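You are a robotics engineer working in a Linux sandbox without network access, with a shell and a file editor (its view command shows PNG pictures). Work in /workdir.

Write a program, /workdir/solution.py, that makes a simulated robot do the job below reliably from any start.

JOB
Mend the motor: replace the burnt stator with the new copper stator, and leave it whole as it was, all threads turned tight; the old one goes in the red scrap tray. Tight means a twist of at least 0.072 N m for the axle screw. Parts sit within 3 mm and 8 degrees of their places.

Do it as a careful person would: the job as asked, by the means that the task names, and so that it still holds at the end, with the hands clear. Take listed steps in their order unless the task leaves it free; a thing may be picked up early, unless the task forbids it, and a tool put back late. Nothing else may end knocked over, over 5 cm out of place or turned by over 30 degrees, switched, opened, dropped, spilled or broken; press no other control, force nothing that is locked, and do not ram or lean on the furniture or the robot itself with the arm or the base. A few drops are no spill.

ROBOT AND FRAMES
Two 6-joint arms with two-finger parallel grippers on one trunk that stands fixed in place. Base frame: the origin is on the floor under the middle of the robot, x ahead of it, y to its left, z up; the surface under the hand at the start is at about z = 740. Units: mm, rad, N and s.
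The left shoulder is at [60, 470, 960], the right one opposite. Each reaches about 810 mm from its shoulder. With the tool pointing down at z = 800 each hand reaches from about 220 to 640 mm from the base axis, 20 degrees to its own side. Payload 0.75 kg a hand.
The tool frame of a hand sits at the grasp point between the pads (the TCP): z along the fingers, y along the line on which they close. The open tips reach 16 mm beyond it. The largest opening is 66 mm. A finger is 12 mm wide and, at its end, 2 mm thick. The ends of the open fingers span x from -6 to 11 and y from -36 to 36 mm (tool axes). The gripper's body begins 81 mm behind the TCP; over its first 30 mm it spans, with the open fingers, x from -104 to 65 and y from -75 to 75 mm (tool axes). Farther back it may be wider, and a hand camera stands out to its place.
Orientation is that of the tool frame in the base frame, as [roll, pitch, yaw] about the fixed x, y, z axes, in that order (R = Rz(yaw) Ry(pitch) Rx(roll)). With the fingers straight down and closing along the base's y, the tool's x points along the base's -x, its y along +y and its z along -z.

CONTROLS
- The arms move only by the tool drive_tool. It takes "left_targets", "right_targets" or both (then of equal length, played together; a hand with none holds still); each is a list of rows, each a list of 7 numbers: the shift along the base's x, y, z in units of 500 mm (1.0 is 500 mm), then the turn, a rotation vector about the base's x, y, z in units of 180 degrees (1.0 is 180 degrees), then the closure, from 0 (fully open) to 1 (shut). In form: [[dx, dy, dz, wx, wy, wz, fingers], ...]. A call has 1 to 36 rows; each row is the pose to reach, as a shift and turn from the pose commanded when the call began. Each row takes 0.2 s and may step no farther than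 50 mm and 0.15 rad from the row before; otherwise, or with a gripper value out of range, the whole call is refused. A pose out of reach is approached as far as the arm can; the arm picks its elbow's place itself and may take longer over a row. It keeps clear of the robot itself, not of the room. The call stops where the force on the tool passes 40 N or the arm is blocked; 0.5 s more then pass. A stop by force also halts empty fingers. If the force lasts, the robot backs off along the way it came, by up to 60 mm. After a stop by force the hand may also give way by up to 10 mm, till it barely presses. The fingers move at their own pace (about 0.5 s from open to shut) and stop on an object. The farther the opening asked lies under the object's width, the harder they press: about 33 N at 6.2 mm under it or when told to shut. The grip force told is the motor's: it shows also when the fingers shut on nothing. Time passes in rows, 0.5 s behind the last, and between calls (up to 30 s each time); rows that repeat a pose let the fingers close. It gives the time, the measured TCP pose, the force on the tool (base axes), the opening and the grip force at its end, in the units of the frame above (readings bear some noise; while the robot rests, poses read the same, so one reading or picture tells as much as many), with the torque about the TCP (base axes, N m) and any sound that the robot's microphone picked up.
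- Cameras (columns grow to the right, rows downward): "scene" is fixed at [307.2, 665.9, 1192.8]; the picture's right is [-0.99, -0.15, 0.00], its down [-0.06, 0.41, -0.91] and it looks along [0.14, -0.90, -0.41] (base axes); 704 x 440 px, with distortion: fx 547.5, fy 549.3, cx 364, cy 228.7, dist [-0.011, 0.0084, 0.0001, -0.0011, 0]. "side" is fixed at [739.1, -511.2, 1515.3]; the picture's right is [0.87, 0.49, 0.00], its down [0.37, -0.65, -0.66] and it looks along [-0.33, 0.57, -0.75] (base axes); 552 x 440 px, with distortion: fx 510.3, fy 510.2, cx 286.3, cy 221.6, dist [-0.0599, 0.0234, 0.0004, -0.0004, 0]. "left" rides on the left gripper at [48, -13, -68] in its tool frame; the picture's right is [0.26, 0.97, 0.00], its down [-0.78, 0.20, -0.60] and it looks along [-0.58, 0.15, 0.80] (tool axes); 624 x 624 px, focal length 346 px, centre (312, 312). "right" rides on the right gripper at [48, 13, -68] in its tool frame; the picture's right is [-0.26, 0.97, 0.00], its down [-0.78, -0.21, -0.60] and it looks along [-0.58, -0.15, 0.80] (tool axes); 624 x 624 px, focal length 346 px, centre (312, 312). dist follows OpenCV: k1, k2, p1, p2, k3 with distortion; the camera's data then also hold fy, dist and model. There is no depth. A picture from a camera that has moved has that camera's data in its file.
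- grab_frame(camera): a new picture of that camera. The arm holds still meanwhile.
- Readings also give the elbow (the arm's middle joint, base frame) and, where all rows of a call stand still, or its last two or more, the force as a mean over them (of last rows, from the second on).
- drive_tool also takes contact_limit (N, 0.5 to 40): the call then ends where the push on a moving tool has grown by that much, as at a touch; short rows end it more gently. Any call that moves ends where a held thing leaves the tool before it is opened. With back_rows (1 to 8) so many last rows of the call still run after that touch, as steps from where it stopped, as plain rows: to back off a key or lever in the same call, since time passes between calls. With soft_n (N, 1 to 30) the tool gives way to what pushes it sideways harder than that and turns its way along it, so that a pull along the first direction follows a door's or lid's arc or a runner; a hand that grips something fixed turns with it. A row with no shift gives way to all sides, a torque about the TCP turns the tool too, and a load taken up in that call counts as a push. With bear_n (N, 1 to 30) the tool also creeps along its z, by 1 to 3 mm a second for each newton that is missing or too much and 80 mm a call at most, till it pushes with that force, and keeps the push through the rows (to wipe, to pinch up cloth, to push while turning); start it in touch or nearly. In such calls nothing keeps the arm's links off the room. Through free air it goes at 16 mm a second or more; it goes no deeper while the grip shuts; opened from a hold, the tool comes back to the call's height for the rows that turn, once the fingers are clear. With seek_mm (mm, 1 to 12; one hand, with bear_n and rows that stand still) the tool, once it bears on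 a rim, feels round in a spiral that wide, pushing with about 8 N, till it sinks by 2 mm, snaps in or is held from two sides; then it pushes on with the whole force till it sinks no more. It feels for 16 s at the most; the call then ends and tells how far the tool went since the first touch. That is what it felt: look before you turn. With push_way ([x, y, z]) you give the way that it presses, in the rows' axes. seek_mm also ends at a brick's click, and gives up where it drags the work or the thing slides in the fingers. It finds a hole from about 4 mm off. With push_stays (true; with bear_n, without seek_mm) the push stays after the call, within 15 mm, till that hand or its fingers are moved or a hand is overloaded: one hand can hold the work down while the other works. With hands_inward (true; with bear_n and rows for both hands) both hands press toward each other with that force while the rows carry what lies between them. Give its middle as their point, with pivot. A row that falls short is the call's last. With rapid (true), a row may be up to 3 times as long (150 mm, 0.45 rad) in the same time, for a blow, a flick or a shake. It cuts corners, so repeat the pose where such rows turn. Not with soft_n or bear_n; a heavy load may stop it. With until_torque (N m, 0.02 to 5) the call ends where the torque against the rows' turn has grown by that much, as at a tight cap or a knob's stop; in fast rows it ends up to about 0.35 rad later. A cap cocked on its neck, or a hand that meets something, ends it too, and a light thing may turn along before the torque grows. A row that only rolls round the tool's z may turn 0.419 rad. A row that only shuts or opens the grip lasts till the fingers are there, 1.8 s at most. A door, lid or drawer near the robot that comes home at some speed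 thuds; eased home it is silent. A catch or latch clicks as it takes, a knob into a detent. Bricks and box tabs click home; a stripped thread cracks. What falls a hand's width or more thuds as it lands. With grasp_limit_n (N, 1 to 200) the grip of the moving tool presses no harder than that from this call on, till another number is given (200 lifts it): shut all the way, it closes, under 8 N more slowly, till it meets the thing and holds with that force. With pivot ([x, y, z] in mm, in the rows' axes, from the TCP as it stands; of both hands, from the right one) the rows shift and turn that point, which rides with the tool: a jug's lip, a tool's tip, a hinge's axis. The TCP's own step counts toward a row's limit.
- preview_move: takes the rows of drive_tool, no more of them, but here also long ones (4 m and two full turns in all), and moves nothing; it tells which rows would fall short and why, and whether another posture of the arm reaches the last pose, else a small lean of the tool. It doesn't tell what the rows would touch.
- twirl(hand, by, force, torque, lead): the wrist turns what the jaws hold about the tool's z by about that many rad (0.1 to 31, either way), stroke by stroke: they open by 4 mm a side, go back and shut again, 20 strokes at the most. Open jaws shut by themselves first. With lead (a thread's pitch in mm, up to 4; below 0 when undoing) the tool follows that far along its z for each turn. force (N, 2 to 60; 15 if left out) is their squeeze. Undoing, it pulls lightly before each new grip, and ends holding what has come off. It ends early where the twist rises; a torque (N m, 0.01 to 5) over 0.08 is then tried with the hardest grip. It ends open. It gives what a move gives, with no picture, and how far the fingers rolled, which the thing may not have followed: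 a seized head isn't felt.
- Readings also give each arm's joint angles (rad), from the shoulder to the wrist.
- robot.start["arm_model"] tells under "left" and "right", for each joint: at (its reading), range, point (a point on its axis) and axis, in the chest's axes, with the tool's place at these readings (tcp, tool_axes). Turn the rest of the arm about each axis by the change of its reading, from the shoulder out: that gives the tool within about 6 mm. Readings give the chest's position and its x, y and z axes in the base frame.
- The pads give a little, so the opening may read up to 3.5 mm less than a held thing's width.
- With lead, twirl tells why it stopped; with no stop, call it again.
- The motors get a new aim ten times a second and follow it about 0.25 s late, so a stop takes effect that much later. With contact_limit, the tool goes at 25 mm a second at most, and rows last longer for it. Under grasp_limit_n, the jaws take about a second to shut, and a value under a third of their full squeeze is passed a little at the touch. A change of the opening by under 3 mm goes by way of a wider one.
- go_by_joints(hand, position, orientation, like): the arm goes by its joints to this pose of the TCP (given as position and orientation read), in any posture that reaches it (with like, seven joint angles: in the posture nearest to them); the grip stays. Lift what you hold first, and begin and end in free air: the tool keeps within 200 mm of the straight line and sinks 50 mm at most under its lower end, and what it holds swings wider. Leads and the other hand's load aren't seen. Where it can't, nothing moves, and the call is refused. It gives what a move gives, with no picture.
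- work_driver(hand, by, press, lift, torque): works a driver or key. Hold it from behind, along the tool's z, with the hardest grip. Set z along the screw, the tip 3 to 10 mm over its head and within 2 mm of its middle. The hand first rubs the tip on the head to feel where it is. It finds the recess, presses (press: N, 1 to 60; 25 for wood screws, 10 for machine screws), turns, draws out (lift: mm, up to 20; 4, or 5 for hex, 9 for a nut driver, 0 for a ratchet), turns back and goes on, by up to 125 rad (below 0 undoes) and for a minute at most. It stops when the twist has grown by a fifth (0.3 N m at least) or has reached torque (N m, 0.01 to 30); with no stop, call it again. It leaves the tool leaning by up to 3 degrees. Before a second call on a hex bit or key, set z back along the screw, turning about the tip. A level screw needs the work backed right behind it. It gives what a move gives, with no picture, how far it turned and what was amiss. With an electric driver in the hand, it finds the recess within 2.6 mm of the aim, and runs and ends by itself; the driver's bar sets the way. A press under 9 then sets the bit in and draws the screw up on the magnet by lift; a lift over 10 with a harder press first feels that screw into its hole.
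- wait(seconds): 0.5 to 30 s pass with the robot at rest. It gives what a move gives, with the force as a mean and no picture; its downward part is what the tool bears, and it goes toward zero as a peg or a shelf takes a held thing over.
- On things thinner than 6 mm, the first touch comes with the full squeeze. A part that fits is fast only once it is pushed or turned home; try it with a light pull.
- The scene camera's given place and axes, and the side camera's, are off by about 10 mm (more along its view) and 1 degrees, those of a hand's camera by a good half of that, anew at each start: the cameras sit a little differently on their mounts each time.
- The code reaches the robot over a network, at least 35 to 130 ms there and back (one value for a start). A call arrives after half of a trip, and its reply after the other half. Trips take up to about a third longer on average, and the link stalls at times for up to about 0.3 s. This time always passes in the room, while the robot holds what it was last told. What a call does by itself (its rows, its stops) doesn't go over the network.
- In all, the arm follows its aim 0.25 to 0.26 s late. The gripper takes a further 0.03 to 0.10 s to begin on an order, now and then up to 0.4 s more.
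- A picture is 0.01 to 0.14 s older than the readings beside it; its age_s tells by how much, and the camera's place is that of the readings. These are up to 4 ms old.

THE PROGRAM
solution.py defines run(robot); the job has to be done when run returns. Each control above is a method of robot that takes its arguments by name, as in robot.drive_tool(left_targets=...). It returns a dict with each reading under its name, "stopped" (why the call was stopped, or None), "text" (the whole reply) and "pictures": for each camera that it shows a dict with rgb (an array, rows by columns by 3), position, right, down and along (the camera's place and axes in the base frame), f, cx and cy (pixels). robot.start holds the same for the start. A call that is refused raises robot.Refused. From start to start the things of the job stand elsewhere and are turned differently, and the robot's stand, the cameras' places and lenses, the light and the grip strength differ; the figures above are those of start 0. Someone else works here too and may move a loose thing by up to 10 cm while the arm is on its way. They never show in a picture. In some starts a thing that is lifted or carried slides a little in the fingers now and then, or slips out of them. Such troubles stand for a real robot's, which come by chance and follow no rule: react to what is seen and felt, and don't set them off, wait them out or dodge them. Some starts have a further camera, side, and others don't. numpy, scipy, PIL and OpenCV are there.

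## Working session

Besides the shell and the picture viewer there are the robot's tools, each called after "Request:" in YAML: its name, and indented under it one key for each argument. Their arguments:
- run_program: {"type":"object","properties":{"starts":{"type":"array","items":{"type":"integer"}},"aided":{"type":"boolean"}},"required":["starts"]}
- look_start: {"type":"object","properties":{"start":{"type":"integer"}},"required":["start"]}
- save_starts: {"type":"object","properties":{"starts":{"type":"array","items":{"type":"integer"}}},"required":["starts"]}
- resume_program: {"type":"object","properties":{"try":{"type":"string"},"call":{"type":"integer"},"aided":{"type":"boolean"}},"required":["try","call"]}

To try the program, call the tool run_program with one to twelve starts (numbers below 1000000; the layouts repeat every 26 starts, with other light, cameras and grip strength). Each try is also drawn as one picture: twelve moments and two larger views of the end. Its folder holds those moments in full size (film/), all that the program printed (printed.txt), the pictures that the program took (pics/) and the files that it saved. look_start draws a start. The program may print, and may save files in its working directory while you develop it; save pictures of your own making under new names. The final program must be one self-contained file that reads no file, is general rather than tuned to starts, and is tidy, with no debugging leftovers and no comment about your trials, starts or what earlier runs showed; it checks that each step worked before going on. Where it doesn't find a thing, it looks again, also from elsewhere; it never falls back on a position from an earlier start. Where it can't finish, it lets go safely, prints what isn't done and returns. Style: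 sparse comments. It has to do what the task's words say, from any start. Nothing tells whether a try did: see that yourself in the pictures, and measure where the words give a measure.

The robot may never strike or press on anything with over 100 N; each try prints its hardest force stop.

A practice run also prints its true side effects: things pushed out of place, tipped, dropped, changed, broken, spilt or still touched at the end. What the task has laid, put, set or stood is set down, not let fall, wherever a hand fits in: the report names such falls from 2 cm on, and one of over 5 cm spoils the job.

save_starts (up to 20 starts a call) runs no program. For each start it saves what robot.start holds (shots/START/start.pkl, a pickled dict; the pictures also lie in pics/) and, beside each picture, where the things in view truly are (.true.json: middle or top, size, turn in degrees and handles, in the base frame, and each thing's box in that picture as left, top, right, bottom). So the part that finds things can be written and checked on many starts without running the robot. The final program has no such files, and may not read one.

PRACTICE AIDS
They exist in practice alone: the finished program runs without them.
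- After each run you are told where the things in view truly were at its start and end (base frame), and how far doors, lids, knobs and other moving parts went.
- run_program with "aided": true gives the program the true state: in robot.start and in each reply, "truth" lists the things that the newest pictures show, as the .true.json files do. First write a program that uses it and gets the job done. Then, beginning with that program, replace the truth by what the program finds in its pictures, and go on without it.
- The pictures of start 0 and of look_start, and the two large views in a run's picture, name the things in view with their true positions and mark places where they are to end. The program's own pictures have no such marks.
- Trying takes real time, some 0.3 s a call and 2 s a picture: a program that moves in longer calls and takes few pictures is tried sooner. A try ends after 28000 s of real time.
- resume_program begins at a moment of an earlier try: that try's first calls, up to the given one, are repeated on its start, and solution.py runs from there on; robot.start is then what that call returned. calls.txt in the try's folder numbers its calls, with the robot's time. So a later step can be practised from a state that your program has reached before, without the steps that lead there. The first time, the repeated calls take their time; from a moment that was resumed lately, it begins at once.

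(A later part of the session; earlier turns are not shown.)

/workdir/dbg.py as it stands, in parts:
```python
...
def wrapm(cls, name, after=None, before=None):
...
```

```bash
cd /workdir; ls; cat dbg.py; ls runs | tail -12; tail -30 runs/073_start262/out.txt
```

```text
__pycache__
b.sh
dbg.py
dev
e21.py
m.png
m1.png
main.py
mont.py
o.sh
old
pics
runs
s.py
shots
solution.py
src
start0
summ.py
x_common.py


import resource, pickle, builtins, time, os, sys, types, traceback
np.set_printoptions(precision=2, suppress=True, linewidth=220)
LOG = []
_G = globals()
_f = open('out.txt', 'w')
def print(*a, **k):
    builtins.print(*a, **k, file=_f, flush=True)
NAMES = {'washer': 'brass cup washer', 'rotor bell': 'rotor bell', 'bearing': 'ball bearing', 'copper stator': 'copper stator', 'burnt stator': 'burnt stator', 'scrap tray': 'red scrap tray'}
class Spy:
    def __init__(s, robot):
        global SPY
        SPY = s; s.r = robot; s.start = robot.start; s.Refused = robot.Refused; s.known = {}; s.n = 0; s.t = 0; s.motor = None; s.take(robot.start)
    def take(s, r):
        s.t = r.get('t', s.t)
        for t in r.get('truth') or []:
            if 'centre' in t: s.known[t['name']] = dict(t, n=s.n)
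        if s.motor is None and 'rotor bell' in s.known: s.motor = np.array(s.known['rotor bell']['centre']) * [1, 1, 0] + [0, 0, 750]
    def __getattr__(s, name):
        f = getattr(s.r, name)
        def g(**k):
            s.n += 1
            if s.n > MAX_CALLS: raise RuntimeError('too many calls')
            try: r = f(**k)
            except s.Refused as e:
                print('  #%d %s REFUSED' % (s.n, name), e); raise
            s.take(r)
            extra = [l for l in r['text'].split('\n') if not l.startswith(('left_', 'right_', 'chest', 't:', 'taken', 'right joints', 'left joints', 'stopped in'))]
            if extra or r['stopped']: print('  #%d %.0fs %s' % (s.n, s.t, name), {a: b for a, b in k.items() if 'targets' not in a and name != 'go_by_joints'}, r['stopped'], extra)
            return r
        return g
    def true(s, name):
        t = s.known.get(NAMES.get(name, name))
        return '' if not t else 'TRUE %s y%d t%d (%d)' % (np.array(t['centre']) - s.motor, t['yaw'], t['tilt'], s.n - t['n'])
TAG = ['']
def wrapm(cls, name, after=None, before=None):
    f = getattr(cls, name)
    def g(self, *a, **k):
        n = SPY.n
        if before: before(self, *a, **k)
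        r = f(self, *a, **k)
        if after: after(self, r, SPY.n - n, *a, **k)
        return r
    setattr(cls, name, g)
def _lk(self, s, n):
    s.log = dict(n=SPY.n, hand=self.hand, tag=TAG[0], R=s.R, t=s.t, q=s.q, w=self.width, pose=self.pose, site=self.site, balance=self.balance, held=self.load and self.held, load=self.load and self.load.name,
        truth={k: (v['centre'], v['yaw'], v['tilt']) for k, v in SPY.known.items()}, motor=SPY.motor, mount=self.mount, offsets=self.offsets, time=SPY.t, fits=[]); LOG.append(s.log)
wrapm(Arm, 'look', _lk)
wrapm(Arm, 'place_camera', lambda self, r, n, s: hasattr(s, 'log') and s.log.update(R=s.R, t=s.t, pose=self.place(s.q), site=self.site))
wrapm(Arm, 'land', lambda self, r, n, p, R, *a, **k: print('      land', r, n, 'at', p, 'miss', self.p - p, np.degrees(rotvec(self.R @ R.T)).round(1), 'sag', (self.sag * 1000).round(0)))
wrapm(Arm, 'calibrate', lambda self, r, n, s, f: print('    cal', self.hand, '%.2f' % f.share, f.count, f.t, 'site', self.site[1], np.degrees(self.offsets)))
wrapm(Arm, 'shift_site', lambda self, r, n, by: print('      shift', by))
def _fit(self, f, n, shot, R, t, *a, **k):
    if f and hasattr(shot, 'log'):
        P = self.outline((shot.t - f.t) @ f.R)[0]; shot.log['marks'] = np.vstack([shot.log.get('marks', np.zeros((0, 2))), shot.project(P @ f.R.T + f.t)]); shot.log['fits'].append((self.name, f.R, f.t))
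    if TAG[0] != 'survey': print('      #%d fit' % SPY.n, self.name, *(('m%.2f s%.2f n%d' % (f.match, f.share, f.count), f.t, 'd', f.t - t, np.degrees(between(UP, f.R[:, 2]))[:2].round(1), 'y%.1f' % np.degrees(azimuth(f.R[:, 0]))) if f else ('NONE', t)), SPY.true(self.name))
wrapm(Thing, 'fit', _fit)
wrapm(Hands, 'travel', lambda self, r, n, arm, p, R: print('    #%d travel' % SPY.n, arm.hand, n, p.round(0), 'yaw %.0f lean %.0f' % (np.degrees(heading_of(R)), np.degrees(tilt(R))), 'miss', (arm.p - p).round(0)))
wrapm(Hands, 'best_grasp', lambda self, r, n, arm, part: print('    grasp', arm.hand, part.name, np.array(r)))
wrapm(Hands, 'best_set_down', lambda self, r, n, arm, *a: print('    spot', arm.hand, '%.2f' % r[0], r[1]))
wrapm(Hands, 'lift', lambda self, r, n, arm, m: print('    lifted', arm.p, 'w', arm.width, 'held', arm.held[1]), lambda self, arm, m: print('    #%d gripped' % SPY.n, arm.p, 'w', arm.width))
wrapm(Hands, 'measure_load', lambda self, r, n, arm, s: print('      held', arm.held[1], np.degrees(between(-UP, arm.held[0][:, 2]))[:2].round(1), 'w', arm.width))
wrapm(Hands, 'release', None, lambda self, arm: (arm.carry_along(), print('    #%d release at' % SPY.n, arm.load.t, 'F', arm.reading('contact_force'))))
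wrapm(Hands, 'hunt', None, lambda self, t: print('  HUNT', t.name, t.t))
wrapm(Screw, 'stance', lambda self, r, n, shots: print('    #%d STANCE %.2f %.2f %.0f' % (SPY.n, r[0], r[1], np.degrees(r[2])), SPY.true('axle screw'), SPY.true('brass cup washer')))
wrapm(Job, 'find_screw', lambda self, r, n, shot: print('    #%d screw %.2f' % (SPY.n, self.screw.t[2] - SCREW if r else 99), SPY.true('axle screw'), SPY.true('brass cup washer')))
wrapm(Job, 'pinch', lambda self, r, n, *a: print('    pinch', r, n, 'w', self.right.width, self.right.p, self.right.reading('contact_force'), 'grip', self.right.reading('finger_force'), SPY.true('rotor bell')))
wrapm(Arm, 'twist', lambda self, r, n, a: print('    twist', r, '%.2f of %.2f' % (self.q[5], a), self.p, 'w', self.width, 'F', self.reading('contact_force'), 'T', self.reading('torque')))
wrapm(Arm, 'lower', lambda self, r, n, p, R: print('    lower', r, n, self.p - p, 'F', self.reading('contact_force')))
TRACE = []
_play = Arm.play
def _pl(self, aims, *a, **k):
    a0, q0, n, step = self.aim, self.q, SPY.n, self.in_step
    try: return _play(self, aims, *a, **k)
    finally: TRACE.append(dict(n=SPY.n, hand=self.hand, a0=a0, q0=q0, aims=np.array(aims), a1=self.aim, q=self.q, raw=np.array(self.reading('joint angles'))[JOINTS], load=self.load and self.load.name, by=sys._getframe(1).f_code.co_name, sag=self.sag, step=step, F=self.reading('contact_force'), w=self.width, p=self.p))
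Arm.play = _pl
_likeness = likeness
def likeness(a, b):
    r = _likeness(a, b); print('    likeness %.3f' % r); return r
def _reg():
    m = types.ModuleType(_G['__name__']); m.__dict__.update(_G); sys.modules[_G['__name__']] = m
def save(job, i):
    _reg(); job.right.robot = job.left.robot = None
    pickle.dump((SPY.n, SPY.motor, SPY.known, job), open('state_%s.pkl' % i, 'wb')); job.right.robot = job.left.robot = SPY
def load(path):
    _reg(); SPY.n, SPY.motor, SPY.known, job = pickle.load(open(path, 'rb')); job.right.robot = job.left.robot = SPY
    job.__dict__.setdefault('washer', Washer())
    return job
RESUME = None
TROUBLES = [0]
_recover = Job.recover
def _rec(self):
    TROUBLES[0] += 1
    if TROUBLES[0] > MAX_TROUBLES: raise RuntimeError('too many troubles')
    _recover(self)
Job.recover = _rec
MAX_TROUBLES = 6
MAX_CALLS = 650
STOP = 99
def run(robot):
    robot = Spy(robot); t0 = time.time()
    try:
        global RESUME
        if isinstance(RESUME, list):
            RESUME = min(RESUME, key=lambda r: (lambda j: norm(np.array(j.right.state['right_position']) - robot.start['right_position']) + norm(np.array(j.right.state['left_position']) - robot.start['left_position']))(load('/workdir/runs/%s/state_%d.pkl' % r))); print('resumed', RESUME)
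        job, first = (load('/workdir/runs/%s/state_%d.pkl' % RESUME), RESUME[1]) if RESUME else (Job(robot), 0)
        for i, (name, *step) in enumerate(job.steps() + [('withdraw', job.withdraw)]):
            if i < first or STOP <= i: continue
            save(job, i); TAG[0] = step[0].__name__ + (' ' + step[1].name if step[1:] else '')
            print('STEP %d %s: call %d, %.0f s, real %.0f s' % (i, name, SPY.n, SPY.t, time.time() - t0))
            job.attempt(*step)
            if i == 0: print('   things', job.tray.t, job.copper.t, 'driver', job.bench.driver, 'heading', np.degrees(job.heading), 'lean %.2f' % job.lean, job.right.mount_known, job.left.mount_known)
        print('DONE call %d, %.0f s, real %.0f s, cpu %.0f s, %.0f MB' % (SPY.n, SPY.t, time.time() - t0, time.process_time(), resource.getrusage(0).ru_maxrss / 1024))
    except Exception: print(traceback.format_exc())
    finally: pickle.dump(LOG, open('log.pkl', 'wb')); pickle.dump(TRACE, open('trace.pkl', 'wb'))
072_start266
072_start267
072_start268
072_start269
073_start262
073_start263
073_start264
073_start265
073_start266
073_start267
073_start268
073_start269
    #37 travel right 3 [ 0.  0. 99.] yaw 60 lean 5 miss [-1.  2.  0.]
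      #38 fit rotor bell m0.91 s0.95 n99 [-0.31 -0.35 59.22] d [-0.31 -0.35  1.22] [-0.3  0.2] y-0.3 TRUE [ 0.  0. 42.] y-90 t0 (0)
      shift [0.   0.   1.22]
      shift [ 0.03 -0.18 -0.  ]
      #38 fit rotor bell m0.91 s0.95 n99 [-0.34 -0.17 58.  ] d [-0.34 -0.17  0.  ] [-0.3  0.2] y-0.3 TRUE [ 0.  0. 42.] y-90 t0 (0)
      shift [0. 0. 0.]
      shift [ 0. -0. -0.]
STEP 2 undo the screw: call 38, 58 s, real 105 s
    #42 travel right 3 [ 0.  0. 99.] yaw -120 lean 0 miss [-0.  0.  1.]
      shift [-0.22 -0.08  0.  ]
      #45 fit screw m0.98 s0.94 n30 [ 0.31  0.3  72.11] d [ 0.31  0.3  -3.19] [-0.  0.] y-0.0 
    #45 screw 0.81 TRUE [ 0.  0. 61.] y-90 t0 (0) TRUE [ 0.  0. 62.] y-90 t0 (0)
      land True 2 at [-0.55 -0.93 85.1 ] miss [-0.53 -0.51  0.47] [-0.1  0.1  0. ] sag [ -1. -21. -12.   0.   3.  -3.]
Traceback (most recent call last):
  File "solution.py", line 1836, in run
    job.attempt(*step)
    ~~~~~~~~~~~^^^^^^^
  File "solution.py", line 1704, in attempt
    return step(*args)
  File "solution.py", line 1529, in undo_screw
    strokes -= self.pinch_upright() and self.right.twist(-ROLL)
               ~~~~~~~~~~~~~~~~~~^^
  File "solution.py", line 1504, in pinch_upright
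    return self.pinch(vec(x, y, WASHER + 1.6 + .6 * np.clip(top - SCREW - 1.5, 0, 2.5)), deep=deep)
           ~~~~~~~~~~^^^^^^^^^^^^^^^^^^^^^^^^^^^^^^^^^^^^^^^^^^^^^^^^^^^^^^^^^^^^^^^^^^^^^^^^^^^^^^
  File "solution.py", line 1767, in g
    if after: after(self, r, SPY.n - n, *a, **k)
              ~~~~~^^^^^^^^^^^^^^^^^^^^^^^^^^^^^
TypeError: <lambda>() got an unexpected keyword argument 'deep'
```

```bash
cd /workdir; cat src/g_job.py
```

```text
# In long strokes the screw stands this far along the tool's x: on the pads, yet near the wrist's axis.
PINCH = 1.5
# A cross recess that follows the short stroke looks least like itself.
LONG_STROKE, SHORT_STROKE = 1.75 * np.pi, .75 * np.pi
TRIES = 6


class Job(Hands):
    def __init__(self, robot):
        super().__init__(robot)
        self.washer, self.screw = Washer(), Screw()

    def survey(self):
        """Find the motor, calibrate each arm on it, and map the table."""
        right, left = self.right, self.left
        left.jump(left.joints_for(*left.to_site(vec(300, 400, 1020), facing(0))))
        shots = []
        for x, y, yaw in LOOKOUTS:
            p, R = right.to_site(vec(x, y, 1000), facing(yaw))
            right.move(p, R) if right.in_step else right.jump(right.joints_for(p, R))
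            shots.append(right.look())
        self.busy = right
        fits = [fit for fit in (spot_motor(shot, np.arange(-1.5, 1.6, .1)) for shot in shots) if fit]
        if not fits:
            raise Trouble("can't find the motor")
        best = max(fits, key=lambda fit: fit.count)
        right.shift_site(best.t * [1, 1, 0])
        right.site = right.site[0] @ spin(azimuth(best.R[:, 0])), right.site[1]
        self.calibrate(right, shots, ((70, 190, -.6, .1), (100, 175, -.2, .3), (25, 180, -1.2, 0), (10, 120, -.6, 0)))
        left.site, left_shots = right.site, []
        for x, y, yaw in LOOKOUTS[1::3]:
            self.travel(left, *left.to_site(vec(x, -y, 1000), facing(-yaw)))
            left_shots.append(left.look())
        self.calibrate(left, left_shots, ((300, 215, 0, .35), (220, 190, .5, .35), (170, 170, -.4, .3), (130, 140, 0, .4)))
        for thing in (self.tray, self.copper):
            fit = self.best_find(thing, shots + left_shots)
            if fit:
                thing.R, thing.t = fit.R, fit.t
        self.bench.redraw()
        self.lean = tilt(right.leaned(90 * UP, DOWN, 32))
        self.heading = heading_of(self.grasp(self.burnt, self.best_grasp(right, self.burnt)[1], 0)[1])

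    def level(self):
        """The bell, seen from close by, gives the site's exact height."""
        arm, bell = self.right, self.bell
        self.travel(arm, (SCREW + 28) * UP, facing(self.heading, self.lean))
        shot = arm.look()
        for _ in range(2):
            self.sight(bell, shot)
            arm.shift_site((bell.t[2] - bell.seat) * UP)
            arm.place_camera(shot)
            self.anchor(arm, shot)
            bell.t, bell.home = bell.seat * UP, bell.R

    def calibrate(self, arm, shots, stances):
        def use(shot):
            arm.place_camera(shot)
            fit = spot_motor(shot, (-.1, 0, .1))
            if fit and norm(fit.t[:2]) < (30 if arm.views else 90):
                arm.calibrate(shot, fit)

        def chart():
            for shot in shots if arm.views else ():
                arm.place_camera(shot)
                self.bench.add(shot)

        for shot in shots:
            use(shot)
        if arm is self.right:
            chart()
        for back, height, turn, lean in stances:
            outward = arm.outward(np.zeros(3))
            R = facing(outward + turn, lean)
            p = arm.within_reach(height * UP - back * spin(outward)[:, 0], R)
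            while p[2] < CEILING and self.bench.clearance(arm, p, R, OPEN) < 1.5 * MARGIN:
                p = arm.within_reach(p + 8 * UP, R)
            self.travel(arm, p, R)
            shots.append(arm.look())
            use(shots[-1])
        if len(arm.views) < 2 or np.abs(arm.offsets).max() > .16:
            arm.views, arm.offsets = [], np.zeros(6)
            raise Trouble(f"the {arm.hand} hand doesn't see the motor well enough")
        chart()

    def over_screw(self, roll, opening=26):
        """Bring the open fingers over the screw with the wrist at roll, and take a picture."""
        arm = self.right
        arm.grip(opening)
        near = self.busy is arm and norm(arm.p[:2]) < 8 and arm.p[2] < SCREW + 25 and tilt(arm.R) < .1
        if not (near and arm.in_step):
            R = arm.leaned((SCREW + 28) * UP, levelled(arm.R) if near else facing(arm.outward(np.zeros(3)) - roll), 8)
            self.travel(arm, (SCREW + 28) * UP, R)
            arm.jump(arm.joints_for((SCREW + 21) * UP, R))
        arm.roll(roll)
        shot = arm.look()
        self.anchor(arm, shot)
        return shot

    def find_screw(self, shot):
        fit = self.screw.fit(shot, np.eye(3), (SCREW + 4) * UP, (.3, .3, 6), (.01, .01, 0))
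        if fit:
            self.screw.t = fit.t
        return fit

    def pinch(self, place, side=1.2, deep=False):
        """Shut the fingers on the screw's head, with their tips at place or, if deep, lowered from there onto the washer."""
        arm = self.right
        R = arm.leaned((SCREW + 21) * UP, levelled(arm.R), 8)
        p = place - R @ [PAD[0] if deep else PINCH, 0, TIP]
        if norm((arm.p - p)[:2]) > side or abs(arm.p[2] - p[2]) > .9:
            arm.land(p + .5 * UP, R, side, .9, 6, 8 * UP)
        if norm((arm.p - p)[:2]) > 2.5 or not -1.2 < arm.p[2] - p[2] < 2.2:
            return False
        if deep:
            arm.grip(13.5)
            arm.move(p - 4.5 * UP, R, step=2)
        arm.grip(0)
        return 6.5 < arm.width < 10

    def pinch_upright(self, deep=False):
        x, y, top = self.screw.t
        return self.pinch(vec(x, y, WASHER + 1.6 + .6 * np.clip(top - SCREW - 1.5, 0, 2.5)), deep=deep)

    def stand_screw(self):
        """A screw that has missed the axle's hole leans on its rim; fingers that shut along its lean stand it up."""
        arm, washer = self.right, self.washer
        for count in range(5):
            shots = [self.over_screw(roll, 44) for roll in (0, -ROLL)]
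            upright, leaning, way = self.screw.stance(shots)
            if upright > max(leaning, .5):
                return True
            for shot in shots:
                fit = washer.fit(shot, washer.R, washer.t, (8, 8, 3), washer.doubt)
                if fit:
                    washer.adopt(fit, shot)
            if leaning < .3 or norm(washer.t[:2]) > 7.5:
                break
            arm.roll((arm.q[5] + heading_of(arm.R) - way + np.pi / 2 + ROLL) % np.pi - ROLL)
            if self.pinch((WASHER + 4.3) * UP, .6) and count and tilt(washer.R) < .1:
                arm.twist(arm.q[5] + SHORT_STROKE)
        return False

    def undo_screw(self, strokes=8):
        for _ in range(2 * strokes + 4):
            if not self.find_screw(self.over_screw(ROLL)):
                raise Trouble("can't see the screw")
            strokes -= self.pinch_upright() and self.right.twist(-ROLL)
            if not strokes:
                return
        raise Trouble("the screw doesn't come out")

    def see_head(self):
        """How far the screw's head stands over its seat, and the look of its recess."""
        shot = self.over_screw(-ROLL)
        if not self.find_screw(shot):
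            raise Lost(self.washer, "doesn't hold the screw over the axle")
        return self.screw.t[2] - SCREW, self.screw.recess(shot)

    def run_in(self, strokes=7):
        arm = self.right
        if arm.load or not (self.washer.on_axle and self.stand_screw()):
            self.put_back_washer()
        for _ in range(3 * strokes):
            rise = self.see_head()[0]
            if strokes <= 0 and rise < 3:
                return
            if self.pinch_upright():
                strokes = strokes - (rise < 7) if arm.twist(LONG_STROKE - ROLL) or rise > 3 else 0
        raise Trouble("the screw doesn't go in")

    def tighten(self):
        """Short strokes with the whole height of the head in the hardest grip, till it has thrice failed to follow."""
        arm, stalls, recess = self.right, 0, self.see_head()[1]
        for _ in range(20):
            whole = self.pinch_upright(deep=True) and arm.twist(SHORT_STROKE - ROLL, press=4)
            rolled = arm.q[5] > 1.8 - ROLL
            arm.relax()
            before, (rise, recess) = recess, self.see_head()
            if rolled:
                stalls = stalls + (1 if whole else .5) if likeness(recess, before) > .72 else 0
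            if stalls > 2 and rise < 3:
                return
        raise Trouble("the screw doesn't get tight")

    def take_off(self, part):
        arm = self.right
        if arm.load is not part:
            if self.bench.floor(part.t) < 0:
                return
            try:
                self.take(arm, part)
            except Stuck:
                if part is self.bell:
                    self.undo_screw(3)
                raise
        self.park(arm, arm)

    def scrap(self):
        part, tray = self.burnt, self.tray
        for _ in range(6):
            if tray.t is None:
                self.hunt(tray)
            arm = next((arm for arm in (self.right, self.left) if arm.load is part), None)
            if arm is None:
                arm = self.right if part.on_axle else self.arm_for(part, self.nearer_arm(tray.t))
                if tray.holds(part.t) and not (part.fell and self.best_grasp(arm, part)[0] < 2):
                    return
                self.take(arm, part)
            places = tray.places(part.radius + 6)
            cost, place, R = self.best_set_down(arm, places, np.linalg.norm(places - tray.t, axis=1) / 40)
            if cost == np.inf:
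                self.park(arm, self.left if arm is self.right else self.right)
                self.take(self.left if arm is self.right else self.right, part)
                continue
            self.travel(arm, self.standing(arm, place, R) + 75 * UP, R)
            if self.sight(tray, self.look(arm), 20) < 6:
                self.travel(arm, self.standing(arm, place, R) + 45 * UP, R)
                if self.set_down(arm, place, R):
                    self.sight(part, arm.look())
        raise Trouble("the burnt stator isn't in the tray")

    def arm_for(self, part, wanted):
        return min((self.right, self.left), key=lambda arm: self.best_grasp(arm, part)[0] + (arm is not wanted))

    def seat_pose(self, part):
        """Cost and tool axes with which the right hand best holds its load upright on the axle, turned as it was."""
        arm, options = self.right, []
        for turn in np.arange(0, 6.2, part.period or np.pi / 6):
            R = spin(turn) @ part.home @ arm.held[0].T
            p = part.seat * UP - R @ arm.held[1]
            able = part.measured and arm.slack(p + 60 * UP, R) > 0 and tilt(R) < max(.2, self.lean + .1)
            cost = self.costs(arm, p, R, part.opening, self.bench.parts)[0] if able else np.inf
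            options.append((cost + (part is self.bell and turn > 0), R))
        return min(options, key=lambda option: option[0])

    def fetch(self, part):
        """Get a part into the right hand so that it can go on the axle, by way of the table if need be."""
        right = self.right
        for _ in range(4):
            if part not in (right.load, self.left.load):
                if part.t is None:
                    self.hunt(part)
                elif part is self.copper and not part.inspected:
                    self.inspect(part)
                self.take(self.arm_for(part, right), part)
            arm = right if right.load is part else self.left
            self.look(arm)
            if arm is right and self.seat_pose(part)[0] < np.inf:
                return
            self.park(arm, right)
        raise Trouble(f"can't get a good hold of the {part.name}")

    def line_up(self, part, aim):
        """Hold a part just over where it enters, true by the pictures; gives the tool's pose with the part seated."""
        arm = self.right
        for _ in range(3):
            cost, R = self.seat_pose(part)
            if cost == np.inf:
                raise Trouble(f"the {part.name} doesn't lie true in the fingers")
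            arm.land(aim + (part.seat + part.entry + 4) * UP - R @ arm.held[1], R, .6, 2, worst=9)
            self.anchor(arm, self.look(arm))
            foot = part.t - part.height * part.R[:, 2] - aim
            if norm(foot[:2]) < .7 and tilt(part.R) < .04:
                break
        return aim + part.seat * UP - R @ arm.held[1], R

    def bring(self, part):
        arm = self.right
        self.fetch(part)
        R = self.seat_pose(part)[1]
        self.travel(arm, (AXLE + part.height + 18) * UP - R @ arm.held[1], R)
        self.anchor(arm, self.look(arm))

    def put_back_washer(self):
        """Near the axle's end is enough: standing the screw up draws the washer to the middle."""
        self.bring(self.washer)
        self.right.lower(*self.line_up(self.washer, np.zeros(3)))
        self.release(self.right)
        self.stand_screw()

    def put_on(self, part):
        arm = self.right
        if part.mounted and arm.load is not part and not part.fell:
            return
        self.bring(part)
        for aim in np.vstack([np.zeros((3, 3)), ring(.6, 0, 4)[0]]):
            p, R = self.line_up(part, aim)
            if arm.lower(p, R):
                self.anchor(arm, self.look(arm))
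                if part.mounted:
                    break
            arm.move(p + (part.entry + 14) * UP, R, step=6)
        else:
            raise Trouble(f"the {part.name} doesn't go on the axle")
        self.release(arm)
        shot = arm.look()
        self.anchor(arm, shot)
        fit = part.fit(shot, levelled(part.R), part.seat * UP, (.5, .5, 6), (.015, .015, .2))
        if not fit or fit.t[2] > part.seat + 2.8:
            raise Lost(part, "doesn't sit on the axle")
        part.R, part.t = levelled(fit.R), part.seat * UP

    def recover(self):
        arm = self.busy
        if arm:
            if not arm.load:
                arm.relax()
                arm.grip(min(OPEN, arm.width + 14))
            p, R = arm.pose
            if p[2] < 130:
                arm.move(arm.within_reach(p + 45 * UP, R), R, step=10)

    def attempt(self, step, *args):
        lost = None
        for count in range(TRIES):
            try:
                if count:
                    self.recover()
                if lost:
                    self.hunt(lost)
                lost = None
                return step(*args)
            except Trouble as trouble:
                if count == TRIES - 1:
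                    raise
                print(f'{trouble}; trying again')
                lost = getattr(trouble, 'thing', lost)

    def steps(self):
        return [('look over the table', self.survey), ('measure the motor', self.level), ('undo the screw', self.undo_screw),
                ('take off the rotor bell', self.take_off, self.bell), ('take off the bearing', self.take_off, self.bearing),
                ('put the burnt stator in the tray', self.scrap), ('put on the copper stator', self.put_on, self.copper),
                ('put on the bearing', self.put_on, self.bearing), ('put on the rotor bell', self.put_on, self.bell),
                ('turn the screw in', self.run_in), ('turn the screw tight', self.tighten)]

    def withdraw(self):
        arm = self.busy
        if arm:
            if arm.load:
                self.park(arm, arm)
            self.recover()
            self.rest(arm)
```

```bash
cd /workdir; python3 - <<'E'
s=open('dbg.py').read()
s=s.replace("wrapm(Job, 'pinch', lambda self, r, n, *a:","wrapm(Job, 'pinch', lambda self, r, n, *a, **k:")
s=s.replace("wrapm(Arm, 'twist', lambda self, r, n, a:","wrapm(Arm, 'twist', lambda self, r, n, a, **k:")
open('dbg.py','w').write(s)
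E
cat src/c_arm.py; cat main.py
```

```text
# Per joint, rad: half the play that friction leaves about the command, and the sag under the arm's weight.
PLAY = vec(2.5, 14, 6, 4, 5, 4) / 1000
SAG = vec(0, -22, -7, 0, 1, 0) / 1000
RUN_UP = vec(6, 12, 10, 12, 12, 12) / 1000
OPEN = 66.
ROLL = 2.9


class Stuck(Trouble):
    pass


class Lost(Trouble):
    def __init__(self, thing, how='is not where it was'):
        super().__init__(f'the {thing.name} {how}')
        self.thing = thing


class Arm:
    """One arm. Poses count from the top of the motor's plate, under the axle (the site), and are true ones:
    the readings are corrected by the joint offsets that the pictures reveal."""

    def __init__(self, robot, hand, state):
        self.robot, self.hand, self.state = robot, hand, state
        self.side = 1 if hand == 'left' else -1
        self.chain = Chain(robot.start['arm_model'][hand], np.array(robot.start['chest position']))
        self.site = np.eye(3), vec(0, 0, 750)
        self.offsets, self.sag, self.landings, self.heading = np.zeros(6), SAG, 0, np.zeros(6)
        self.aim, self.in_step, self.closure = self.q, False, 0.
        self.load = self.held = None
        self.views = []
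        picture = robot.start['pictures'][hand]
        given, (p, R) = Shot(picture), self.read_pose()
        self.given_mount = self.mount = R.T @ given.R, R.T @ (given.t - p)
        self.balance = white_balance(picture)
        self.mount_known = False
        self.measure_mount(picture)

    def reading(self, name):
        return self.state[f'{self.hand}_{name}']

    def read_pose(self):
        return np.array(self.reading('position'), float), Rotation.from_euler('xyz', self.reading('orientation')).as_matrix()

    def to_site(self, p, R=np.eye(3)):
        return (p - self.site[1]) @ self.site[0], self.site[0].T @ R

    def from_site(self, p, R):
        return p @ self.site[0].T + self.site[1], self.site[0] @ R

    def place(self, q):
        return self.to_site(*self.chain.forward(q + self.offsets)[:2])

    @property
    def q(self):
        return self.chain.inverse(*self.read_pose(), np.array(self.reading('joint angles'))[JOINTS])

    @property
    def pose(self):
        return self.place(self.q)

    @property
    def p(self):
        return self.pose[0]

    @property
    def R(self):
        return self.pose[1]

    @property
    def width(self):
        return self.reading('gripper_width')

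    def slack(self, p, R):
        return self.chain.slack(*self.from_site(p, R))

    def outward(self, p):
        """The yaw that looks from the shoulder toward p."""
        return azimuth(p - self.to_site(self.chain.shoulder)[0])

    def within_reach(self, p, R):
        """p, drawn toward the shoulder if it is too far off."""
        p, back = np.array(p, float), spin(self.outward(p))[:, 0] * 3
        for _ in range(200):
            if self.slack(p, R) > 5:
                break
            p -= back
        return p

    def leaned(self, p, R, slack):
        """R, with the tips swung outward as far as it takes to have this much slack."""
        angle = np.clip((slack - self.slack(p, R)) / self.chain.hand, 0, .15)
        return rot(-angle * spin(self.outward(p))[:, 1]) @ R

    def joints_for(self, p, R, near=None):
        return self.chain.inverse(*self.from_site(p, R), (self.q if near is None else near) + self.offsets) - self.offsets

    def posture(self, p, R):
        """Joint angles for a pose, with the wrist unwound."""
        outward = self.outward(p)
        return self.joints_for(p, R, vec(-self.side * outward, .3, 1.6, 0, 1.25, -self.side * wrap(outward - heading_of(R))))

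    def lose_step(self):
        self.aim, self.in_step = self.q + self.sag, False

    def note(self, reply):
        self.state.update({k: v for k, v in reply.items() if k.startswith(('left_', 'right_'))})
        return reply

    def jump(self, q):
        """Go by the joints, which also makes the commanded pose known exactly."""
        aim = q + self.sag
        p, R, _ = self.chain.forward(aim)
        try:
            reply = self.note(self.robot.go_by_joints(hand=self.hand, position=p.tolist(), like=np.insert(aim, 2, 0).tolist(),
                                                      orientation=Rotation.from_matrix(R).as_euler('xyz').tolist()))
        except self.robot.Refused:
            return
        self.aim, self.in_step = aim, True
        if reply['stopped']:
            self.lose_step()

    def play(self, aims, closures=None):
        """Send joint aims as rows of drive_tool; a step that is too long for a row is split."""
        closures = [self.closure] * len(aims) if closures is None else closures
        steps, last = [], self.aim
        for aim, closure in zip(aims, closures):
            (p0, R0, _), (p1, R1, _) = self.chain.forward(last), self.chain.forward(aim)
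            if self.in_step and np.abs(aim - last)[:5].max() < 1e-9:
                parts = int(abs(aim[5] - last[5]) / .415) + 1
            else:
                parts = int(max(norm(p1 - p0) / 44, norm(rotvec(R1 @ R0.T)) / .14, np.abs(aim - last).max() / .3)) + 1
            steps += [(last + (aim - last) * i / parts, closure) for i in range(1, parts + 1)]
            last = aim
        while steps:
            (p0, R0, _), rows = self.chain.forward(self.aim), []
            for aim, closure in steps[:36]:
                p, R, _ = self.chain.forward(aim)
                rows.append([*((p - p0) / 500).tolist(), *(rotvec(R @ R0.T) / np.pi).tolist(), float(closure)])
            try:
                reply = self.note(self.robot.drive_tool(**{self.hand + '_targets': rows}))
            except self.robot.Refused as refusal:
                self.lose_step()
                raise Trouble(f'a move was refused ({refusal})')
            self.aim, self.closure, steps = aim, closure, steps[36:]
            made = not reply['stopped'] and np.abs(self.q - aim).max() < .3
            if not made:
                self.lose_step()
                steps = []
            if self.load and self.width < self.load.width - 8:
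                self.load.fell = True
                raise Lost(self.let_go(), 'slipped out of the fingers')
        return made

    def follow(self, poses):
        qs = [self.q]
        for p, R in poses:
            qs.append(self.joints_for(p, R, qs[-1]))
        return qs

    def line(self, p, R, step):
        """Joint angles along the straight line to a pose, both ends included."""
        p0, R0 = self.pose
        turn = rotvec(R @ R0.T)
        count = int(max(norm(p - p0) / step, norm(turn) / .13)) + 1
        return self.follow((p0 + s * (p - p0), rot(s * turn) @ R0) for s in np.arange(1, count + 1) / count)

    def lead(self, qs):
        """Aims that take the joints through these angles in spite of sag and friction."""
        aims = []
        for before, q in zip(qs, qs[1:]):
            self.heading = np.where(np.abs(q - before) > 4e-4, np.sign(q - before), self.heading)
            aims.append(q + self.sag + self.heading * PLAY)
        return aims

    def learn(self, q):
        """The sag is a running mean of the misses since the arm came here."""
        self.landings += 1
        self.sag = self.sag + np.clip(q - self.q, -.025, .025) / min(self.landings + .7, 5)

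    def move(self, p, R, step=40.):
        return self.play(self.lead(self.line(p, R, step)))

    def land(self, p, R, side=.5, height=1., tries=6, rise=12 * UP, worst=30.):
        """Come down on a pose till it is met; friction repeats only when each joint arrives the same way."""
        goal = self.joints_for(p, R)
        back = self.joints_for(p + rise, R, goal) - goal
        back = np.where(np.abs(back) > .001, np.sign(back), 1) * np.maximum(np.abs(back), RUN_UP)
        for _ in range(tries):
            free = self.play(self.lead(self.line(p + rise, R, 25)[:-1] + [goal + back * s for s in (1, 1, .6, .25, 0)]))
            miss = self.p - p
            if not free or miss[2] > worst:
                return False
            self.learn(goal)
            if norm(miss[:2]) < side and abs(miss[2]) < height:
                break
        return norm(miss[:2]) < 2 * side and abs(miss[2]) < 2 * height

    def grip(self, width):
        return self.play([self.aim], [float(np.clip(1 - width / OPEN, 0, 1))])

    def roll(self, angle):
        return self.play([np.r_[self.aim[:5], angle]])

    def twist(self, angle, press=0.):
        """Roll the wrist with no push left in the other joints, but for an aim that lies press mm lower."""
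        self.heading, easy = np.zeros(6), (self.joints_for(self.p - press * UP, self.R) + self.sag)[:5]
        return self.play([np.r_[easy, self.aim[5]], np.r_[easy, angle]])

    def relax(self):
        """Take off whatever push the command still holds."""
        self.heading = np.zeros(6)
        self.play([self.q + self.sag])

    def lower(self, p, R):
        """Go straight down toward p for as long as the tool makes way; tells whether it got there."""
        height = self.p[2] - p[2]
        while True:
            self.move(p + max(height - 9, -6) * UP, R, step=2.5)
            before, height = height, self.p[2] - p[2]
            if height < 1.8 or before - height < 1.5 or norm((self.p - p)[:2]) > 3.5:
                return height < 1.8

    def hold(self, part):
        p, R = self.pose
        self.load, self.held, part.fell = part, (R.T @ part.R, (part.t - p) @ R), False

    def carry_along(self):
        p, R = self.pose
        self.load.R, self.load.t = R @ self.held[0], p + R @ self.held[1]

    def let_go(self):
        self.carry_along()
        part, self.load = self.load, None
        return part

    def measure_mount(self, picture):
        R, t, share = find_mount(picture, *self.given_mount, self.width)
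        if share > .85:
            self.mount, self.mount_known = (R, t), True

    def look(self):
        picture = self.robot.grab_frame(camera=self.hand)['pictures'][self.hand]
        if not self.mount_known and self.width > OPEN - 3:
            self.measure_mount(picture)
        shot = Shot(picture, balance=self.balance)
        shot.q = self.q
        self.place_camera(shot)
        cover_fingers(shot, *self.pose, self.width)
        return shot

    def place_camera(self, shot):
        p, R = self.place(shot.q)
        shot.R, shot.t = R @ self.mount[0], p + R @ self.mount[1]

    def shift_site(self, by):
        self.site = self.site[0], self.site[1] + self.site[0] @ by

    def calibrate(self, shot, fit):
        """Work out the joint offsets and the site anew, with one more view of the motor."""
        p, R = self.place(shot.q)
        noise = np.diag(vec(.4, .4, .5, .002, .002, .003) ** 2)
        weight = np.linalg.inv(np.linalg.inv(fit.information + np.diag(vec(1, 1, 1, 100, 100, 100) * 1e-3)) + noise)
        axes = np.kron(np.eye(2), self.site[0])
        self.views.append((shot.q, R.T @ fit.R, R.T @ (fit.t - p), axes @ weight @ axes.T))
        for _ in range(3):
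            H = np.diag(np.r_[[1 / .04 ** 2] * 6, 1e-6, 1e-6, 1 / 3 ** 2, 1e-3])
            b = H @ np.r_[self.offsets, 0, 0, self.site[1][2] - 750, 0]
            for q, R_seen, t_seen, weight in self.views:
                p, R, J = self.chain.forward(q + self.offsets)
                e = np.r_[p + R @ t_seen - self.site[1], rotvec(R @ R_seen @ self.site[0].T)]
                A = np.c_[J, -np.eye(6)[:, [0, 1, 2, 5]]]
                A[:3, :6] += np.cross(J[3:].T, R @ t_seen).T
                H, b = H + A.T @ weight @ A, b + A.T @ weight @ e
            x = -np.linalg.solve(H, b)
            self.offsets = self.offsets + x[:6]
            self.site = spin(x[9]) @ self.site[0], self.site[1] + x[6:9]


def run(robot):
    job = Job(robot)
    steps = job.steps()
    try:
        while steps:
            job.attempt(*steps[0][1:])
            steps.pop(0)
    except Exception as trouble:
        print(f'Gave up: {trouble}. Not done: ' + '; '.join(step[0] for step in steps) + '.')
    try:
        job.attempt(job.withdraw)
    except Exception as trouble:
        print(f'The hands are not clear: {trouble}.')
```

```bash
cd /workdir; cat src/f_hands.py
```

```text
PAD = vec(3, 0, 10)
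MARGIN = 14.
HOVER = 45.
CEILING = 280.
# Base x, y and yaw from which the right hand sees the table; the left hand's are their mirror images.
LOOKOUTS = ((300, -400, -.6), (300, -330, 0), (440, -330, -.3), (440, -230, 0), (300, -120, .3), (300, -10, 1))


class Hands:
    """Looking, moving, taking and setting down, with either arm."""

    def __init__(self, robot):
        state = dict(robot.start)
        self.right, self.left = Arm(robot, 'right', state), Arm(robot, 'left', state)
        self.bell, self.bearing, self.burnt, self.copper = Bell(), Bearing(), BurntStator(), NewStator(mounted=False)
        self.tray = Tray()
        self.bench = Bench((self.bell, self.bearing, self.burnt, self.copper), self.tray)
        self.busy = None
        self.heading, self.lean = None, 0.

    def travel(self, arm, p, R):
        """Go to a pose, as low as clears what stands on the way."""
        if self.busy not in (None, arm):
            self.rest(self.busy)
        self.busy = arm
        if norm(p - arm.p) > 70:
            arm.sag, arm.landings = SAG, 0
        (p0, R0), q0, q1 = arm.pose, arm.q, arm.posture(arm.within_reach(p, R), R)
        shares = np.linspace(0, 1, int(max(norm(p - p0) / 12, np.abs(q1 - q0).max() / .06)) + 2)
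        turns = np.array([arm.place(q0 + s * (q1 - q0))[1] for s in shares])
        line = p0 + shares[:, None] * (p - p0)
        for height in np.r_[np.arange(min(p0[2], p[2]), CEILING, 8), CEILING]:
            path = np.array([arm.within_reach(np.r_[a[:2], max(a[2], height)], Q) for a, Q in zip(line, turns)])
            if self.bench.clearance(arm, path, turns, arm.width).min() > MARGIN:
                break
        free = path[0][2] < p0[2] + 2 or arm.move(path[0], R0, step=20)
        free = free and arm.play(arm.lead(arm.follow(list(zip(path, turns))[::-2][::-1][1:] or [(path[-1], R)])))
        free = free and (path[-1][2] < p[2] + 2 or arm.move(arm.within_reach(p, R), R, step=20))
        if not free:
            raise Trouble(f'the {arm.hand} hand was stopped on its way')
        if not arm.in_step:
            arm.jump(q1)

    def rest(self, arm):
        self.travel(arm, *arm.to_site(vec(300, 400 * arm.side, 1020), facing(0)))
        self.busy = None

    def look(self, arm):
        """A picture; what the hand holds is measured in it, then masked."""
        shot = arm.look()
        if arm.load:
            part = arm.load
            arm.carry_along()
            part.measured = not part.vague and self.measure_load(arm, shot)
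            cover(shot, part.body() * 1.05 @ part.R.T + part.t)
        return shot

    def measure_load(self, arm, shot):
        part, axes = arm.load, arm.R
        fit = part.fit(shot, part.R, part.t, (7, .4, 9), (.02, .46, .2), axes)
        if not fit:
            return False
        turn = between(fit.R[:, 2], part.R[:, 2])
        if norm(turn) < .06:
            fit = part.fit(shot, rot(turn) @ fit.R, fit.t, (1, .4, 1), (.008, .008, .05), axes) or fit
        part.R, part.t = fit.R, fit.t
        arm.hold(part)
        return True

    def look_at(self, arm, place, height, back=0., turn=0.):
        R = facing(arm.outward(place) + turn)
        p = arm.within_reach(place + height * UP + back * R[:, 0], R)
        while p[2] < CEILING and self.bench.clearance(arm, p, R, OPEN) < MARGIN:
            p = arm.within_reach(p + 8 * UP, R)
        self.travel(arm, p, R)
        if not arm.load and arm.width < OPEN - 3:
            arm.grip(OPEN)
        return self.look(arm)

    def best_find(self, thing, shots):
        fits = [fit for shot in shots for fit in thing.search(shot) if self.bench.on_table(fit.t)]
        fits = [fit for fit in fits if not thing.vague or self.bench.gap(fit.t, (thing,)) > 0]
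        return max(fits, key=Fit.score, default=None)

    def sight(self, thing, shot, shift=8.):
        """Measure a thing anew; tells how far it is from where it was thought to be."""
        fit = thing.fit(shot, thing.R, thing.t, (shift, shift, .5 if thing.vague else 4), (.015, .015, .55))
        if not fit:
            raise Lost(thing)
        moved = norm((fit.t - thing.t)[:2])
        thing.adopt(fit, shot)
        return moved

    def anchor(self, arm, shot):
        """Put the site where this picture shows the motor's base."""
        prior = [2, 2, .01, .002, .002, .01]
        fit = fit_outline(shot.greyness(), base_outline, np.eye(3), np.zeros(3), prior, (9, 6, 4, 2.5, 1.5, 1.5))
        if fit.share > .6 and fit.count > 25:
            arm.shift_site(fit.t)
            arm.place_camera(shot)
            if arm.load:
                arm.carry_along()

    def nearer_arm(self, place):
        return self.right if self.right.slack(place, facing(self.right.outward(place), .4)) > 0 else self.left

    def hunt(self, thing):
        """Look for a thing round its last place, then all over the table."""
        def shots():
            if last is not None:
                arm = self.busy or self.nearer_arm(last)
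                for height, back, turn in ((120, 30, 0), (170, 90, 0), (170, 30, 1.2), (170, 30, -1.2)):
                    yield self.look_at(arm, last * [1, 1, 0], height, back, turn)
            for arm in (self.right, self.left):
                for x, y, yaw in LOOKOUTS:
                    self.travel(arm, *arm.to_site(vec(x, -y * arm.side, 1000), facing(-yaw * arm.side)))
                    yield self.look(arm)

        last = thing.t
        for shot in shots():
            seated = isinstance(thing, Part) and thing.search_axle(shot)
            fit = seated or self.best_find(thing, [shot])
            if fit:
                thing.R, thing.t = fit.R, fit.t
                self.bench.add(shot)
                if thing.vague and not seated:
                    thing.t = shot.drop(shot.project(thing.t), self.bench.floor(thing.t) + thing.height)
                elif isinstance(thing, Part) and not thing.vague:
                    self.inspect(thing)
                return
        raise Trouble(f"can't find the {thing.name}")

    def inspect(self, part):
        """Tilt shows best at a slant, so look from two sides."""
        arm, finds = self.nearer_arm(part.t), []
        for turn in (0, -1.1, 1.1):
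            shot = self.look_at(arm, part.t, 65, 40, turn)
            fit = part.fit(shot, levelled(part.R), part.t, (14, 14, 9), part.doubt)
            if fit:
                slant = np.arccos(unit(shot.t - fit.t) @ fit.R[:, 2])
                finds.append((min(slant, .6) + fit.share, fit, shot))
                if len(finds) > 1 or (slant > .45 and fit.share > .85):
                    break
        if not finds:
            raise Lost(part)
        part.adopt(*max(finds, key=lambda find: find[0])[1:])
        part.inspected = True

    def costs(self, arm, p, R, width, skip=()):
        """How awkward it is to work at these places with the tool's axes R; infinite where it can't be done."""
        p = np.atleast_2d(p)
        bend, roll = arm.chain.wrist(*arm.from_site(p, R))
        slack = np.minimum(arm.slack(p, R), arm.slack(p + 25 * UP, R))
        costs = np.where((slack > 6) & (bend > .05) & (roll < 2.65), np.maximum(14 - slack, 0) * .03 + 3 * (bend < .3), np.inf)
        costs += .3 * (abs(wrap(heading_of(R) - self.heading)) if arm is self.right and self.heading is not None else roll)
        able = np.isfinite(costs)
        if able.any():
            at, above = (self.bench.clearance(arm, p[able] + rise * UP, R, width, skip) for rise in (0, 10))
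            costs[able] += np.where(at > -3, .15 * np.maximum(10 - above, 0), np.inf)
        return costs

    @staticmethod
    def grasp(part, yaw, lean):
        R = part.R @ facing(yaw, lean)
        return part.t - part.depth * part.R[:, 2] - R @ PAD, R

    def best_grasp(self, arm, part):
        """Cost, yaw and lean of the easiest grasp; the yaws put the pads on a stator's teeth."""
        return min((4 * abs(lean) + self.costs(arm, *self.grasp(part, yaw, lean), part.opening, (part,))[0], yaw, lean)
                   for lean in np.arange(self.lean * (arm is self.right), .65, .1) for yaw in np.arange(12) * np.pi / 6)

    def take(self, arm, part):
        cost, yaw, lean = self.best_grasp(arm, part)
        if cost == np.inf:
            raise Trouble(f"the {arm.hand} hand can't get at the {part.name}")
        mounted = part.mounted
        arm.grip(part.opening)
        p, R = self.grasp(part, yaw, lean)
        self.travel(arm, p + HOVER * part.R[:, 2], R)
        for rise, side in ((24, 3.), (0, 1.), (None, 0)):
            shot = arm.look()
            if part.on_axle:
                self.anchor(arm, shot)
            if not (mounted and part.vague) and self.sight(part, shot) > (5 if rise is None else 12):
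                raise Lost(part, 'has been moved')
            if rise is not None:
                p, R = self.grasp(part, yaw, lean)
                arm.land(p + rise * part.R[:, 2], R, side, 1.5 * side, 6, 12 * part.R[:, 2], worst=9)
        if norm(arm.p - p) > 5:
            raise Trouble(f"the fingers don't get round the {part.name}")
        arm.grip(0)
        if abs(arm.width - part.width) > 2.5:
            raise Lost(part, "isn't in the grip as it should be")
        arm.hold(part)
        arm.held[1][1] = 0
        self.lift(arm, mounted)

    def lift(self, arm, mounted):
        part, (p, R) = arm.load, arm.pose
        under = FLANGE[0] + part.radius + 6 - norm(part.t[:2])
        clear = max(AXLE + 10 + part.height - part.t[2], 20) if part.on_axle else 20
        if mounted:
            for rise in (8, 14, 19):
                arm.move(p + rise * UP, R, step=4)
                if arm.p[2] > p[2] + 6.5:
                    break
            else:
                arm.move(p, R, step=4)
                self.release(arm)
                part.R, part.t = levelled(part.R), part.seat * UP
                raise Stuck(f"the {part.name} doesn't come up")
        elif under > 0 and part.t[2] < FLANGE[1]:
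            p = p + under * unit(part.t * [1, 1, 0]) + 2 * UP
            arm.move(p, R, step=3)
        arm.move(arm.within_reach(p + clear * UP, R), R, step=6)

    def release(self, arm):
        arm.relax()
        part = arm.let_go()
        arm.grip(part.opening)
        p, R = arm.pose
        arm.move(arm.within_reach(p + HOVER * UP, R), R, step=12)

    def best_set_down(self, arm, places, costs):
        """Cost, place and tool axes of the easiest way to stand the load on one of the places."""
        order = np.argsort(costs)
        flat = rot(between(arm.R @ arm.held[0][:, 2], UP)) @ arm.R
        best = np.inf, None, None
        for base in [spin(-heading_of(flat)) @ flat] + [facing(0, lean) for lean in np.arange(0, .65, .1)]:
            tipped = tilt(base @ arm.held[0])
            for yaw in np.arange(12) * np.pi / 6 if tipped < .32 else ():
                R, extra = spin(yaw) @ base, 5 * tipped
                able = order[(arm.slack(self.standing(arm, places[order], R), R) > 6) & (costs[order] + extra < best[0])][:40]
                if len(able):
                    total = costs[able] + extra + self.costs(arm, self.standing(arm, places[able], R), R, arm.load.opening)
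                    if total.min() < best[0]:
                        best = total.min(), places[able[total.argmin()]], R
        return best

    @staticmethod
    def standing(arm, place, R):
        """The tool's position at which its load just touches the ground at place."""
        body = (arm.load.body() @ arm.held[0].T + arm.held[1]) @ R.T
        return place - np.r_[body[:, :2].mean(0), body[:, 2].min()]

    def set_down(self, arm, place, R):
        p = self.standing(arm, place, R)
        arm.land(p + 10 * UP, R, 3, 3, 2)
        free = arm.reading('contact_force')[2]
        for depth in (5, 10, 15, 20):
            made = arm.move(p - depth * UP, R, step=4)
            if not made or arm.p[2] - p[2] > 3.5 - depth or arm.reading('contact_force')[2] > free + 10:
                break
        if arm.p[2] - p[2] > 4.5:
            arm.move(p + 30 * UP, R, step=10)
            return False
        part = arm.load
        self.release(arm)
        part.R, part.t = levelled(part.R), np.r_[part.t[:2], place[2] + part.height]
        return True

    def park(self, arm, taker):
        """Stand the load on the bare table, where the arm taker can take it straight from above."""
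        part = arm.load
        for _ in range(5):
            arm.carry_along()
            places, room = self.bench.spots(part)
            costs = np.linalg.norm(places[:, :2] - part.t[:2], axis=1) / 200 + np.maximum(40 - room, 0) / 25
            costs += np.clip(16 - taker.slack(places + 20 * UP, DOWN), 0, None) / 12
            for other in self.bench.parts:
                if other is not part and other.t is not None and not other.mounted:
                    apart = 140 if other is self.copper else 90
                    costs += np.maximum(apart - np.linalg.norm(places - other.t, axis=1), 0) / 40
            cost, place, R = self.best_set_down(arm, places, costs)
            if cost == np.inf:
                break
            self.travel(arm, self.standing(arm, place, R) + 40 * UP, R)
            bare = self.look(arm).share('table', place + grid((part.radius + 4,) * 2 + (0,), 4), unseen=1.)
            if bare > .85 and self.set_down(arm, place, R):
                return self.sight(part, arm.look())
            self.bench.rule_out(place, 30)
        raise Trouble(f'no place to put the {part.name}')
```

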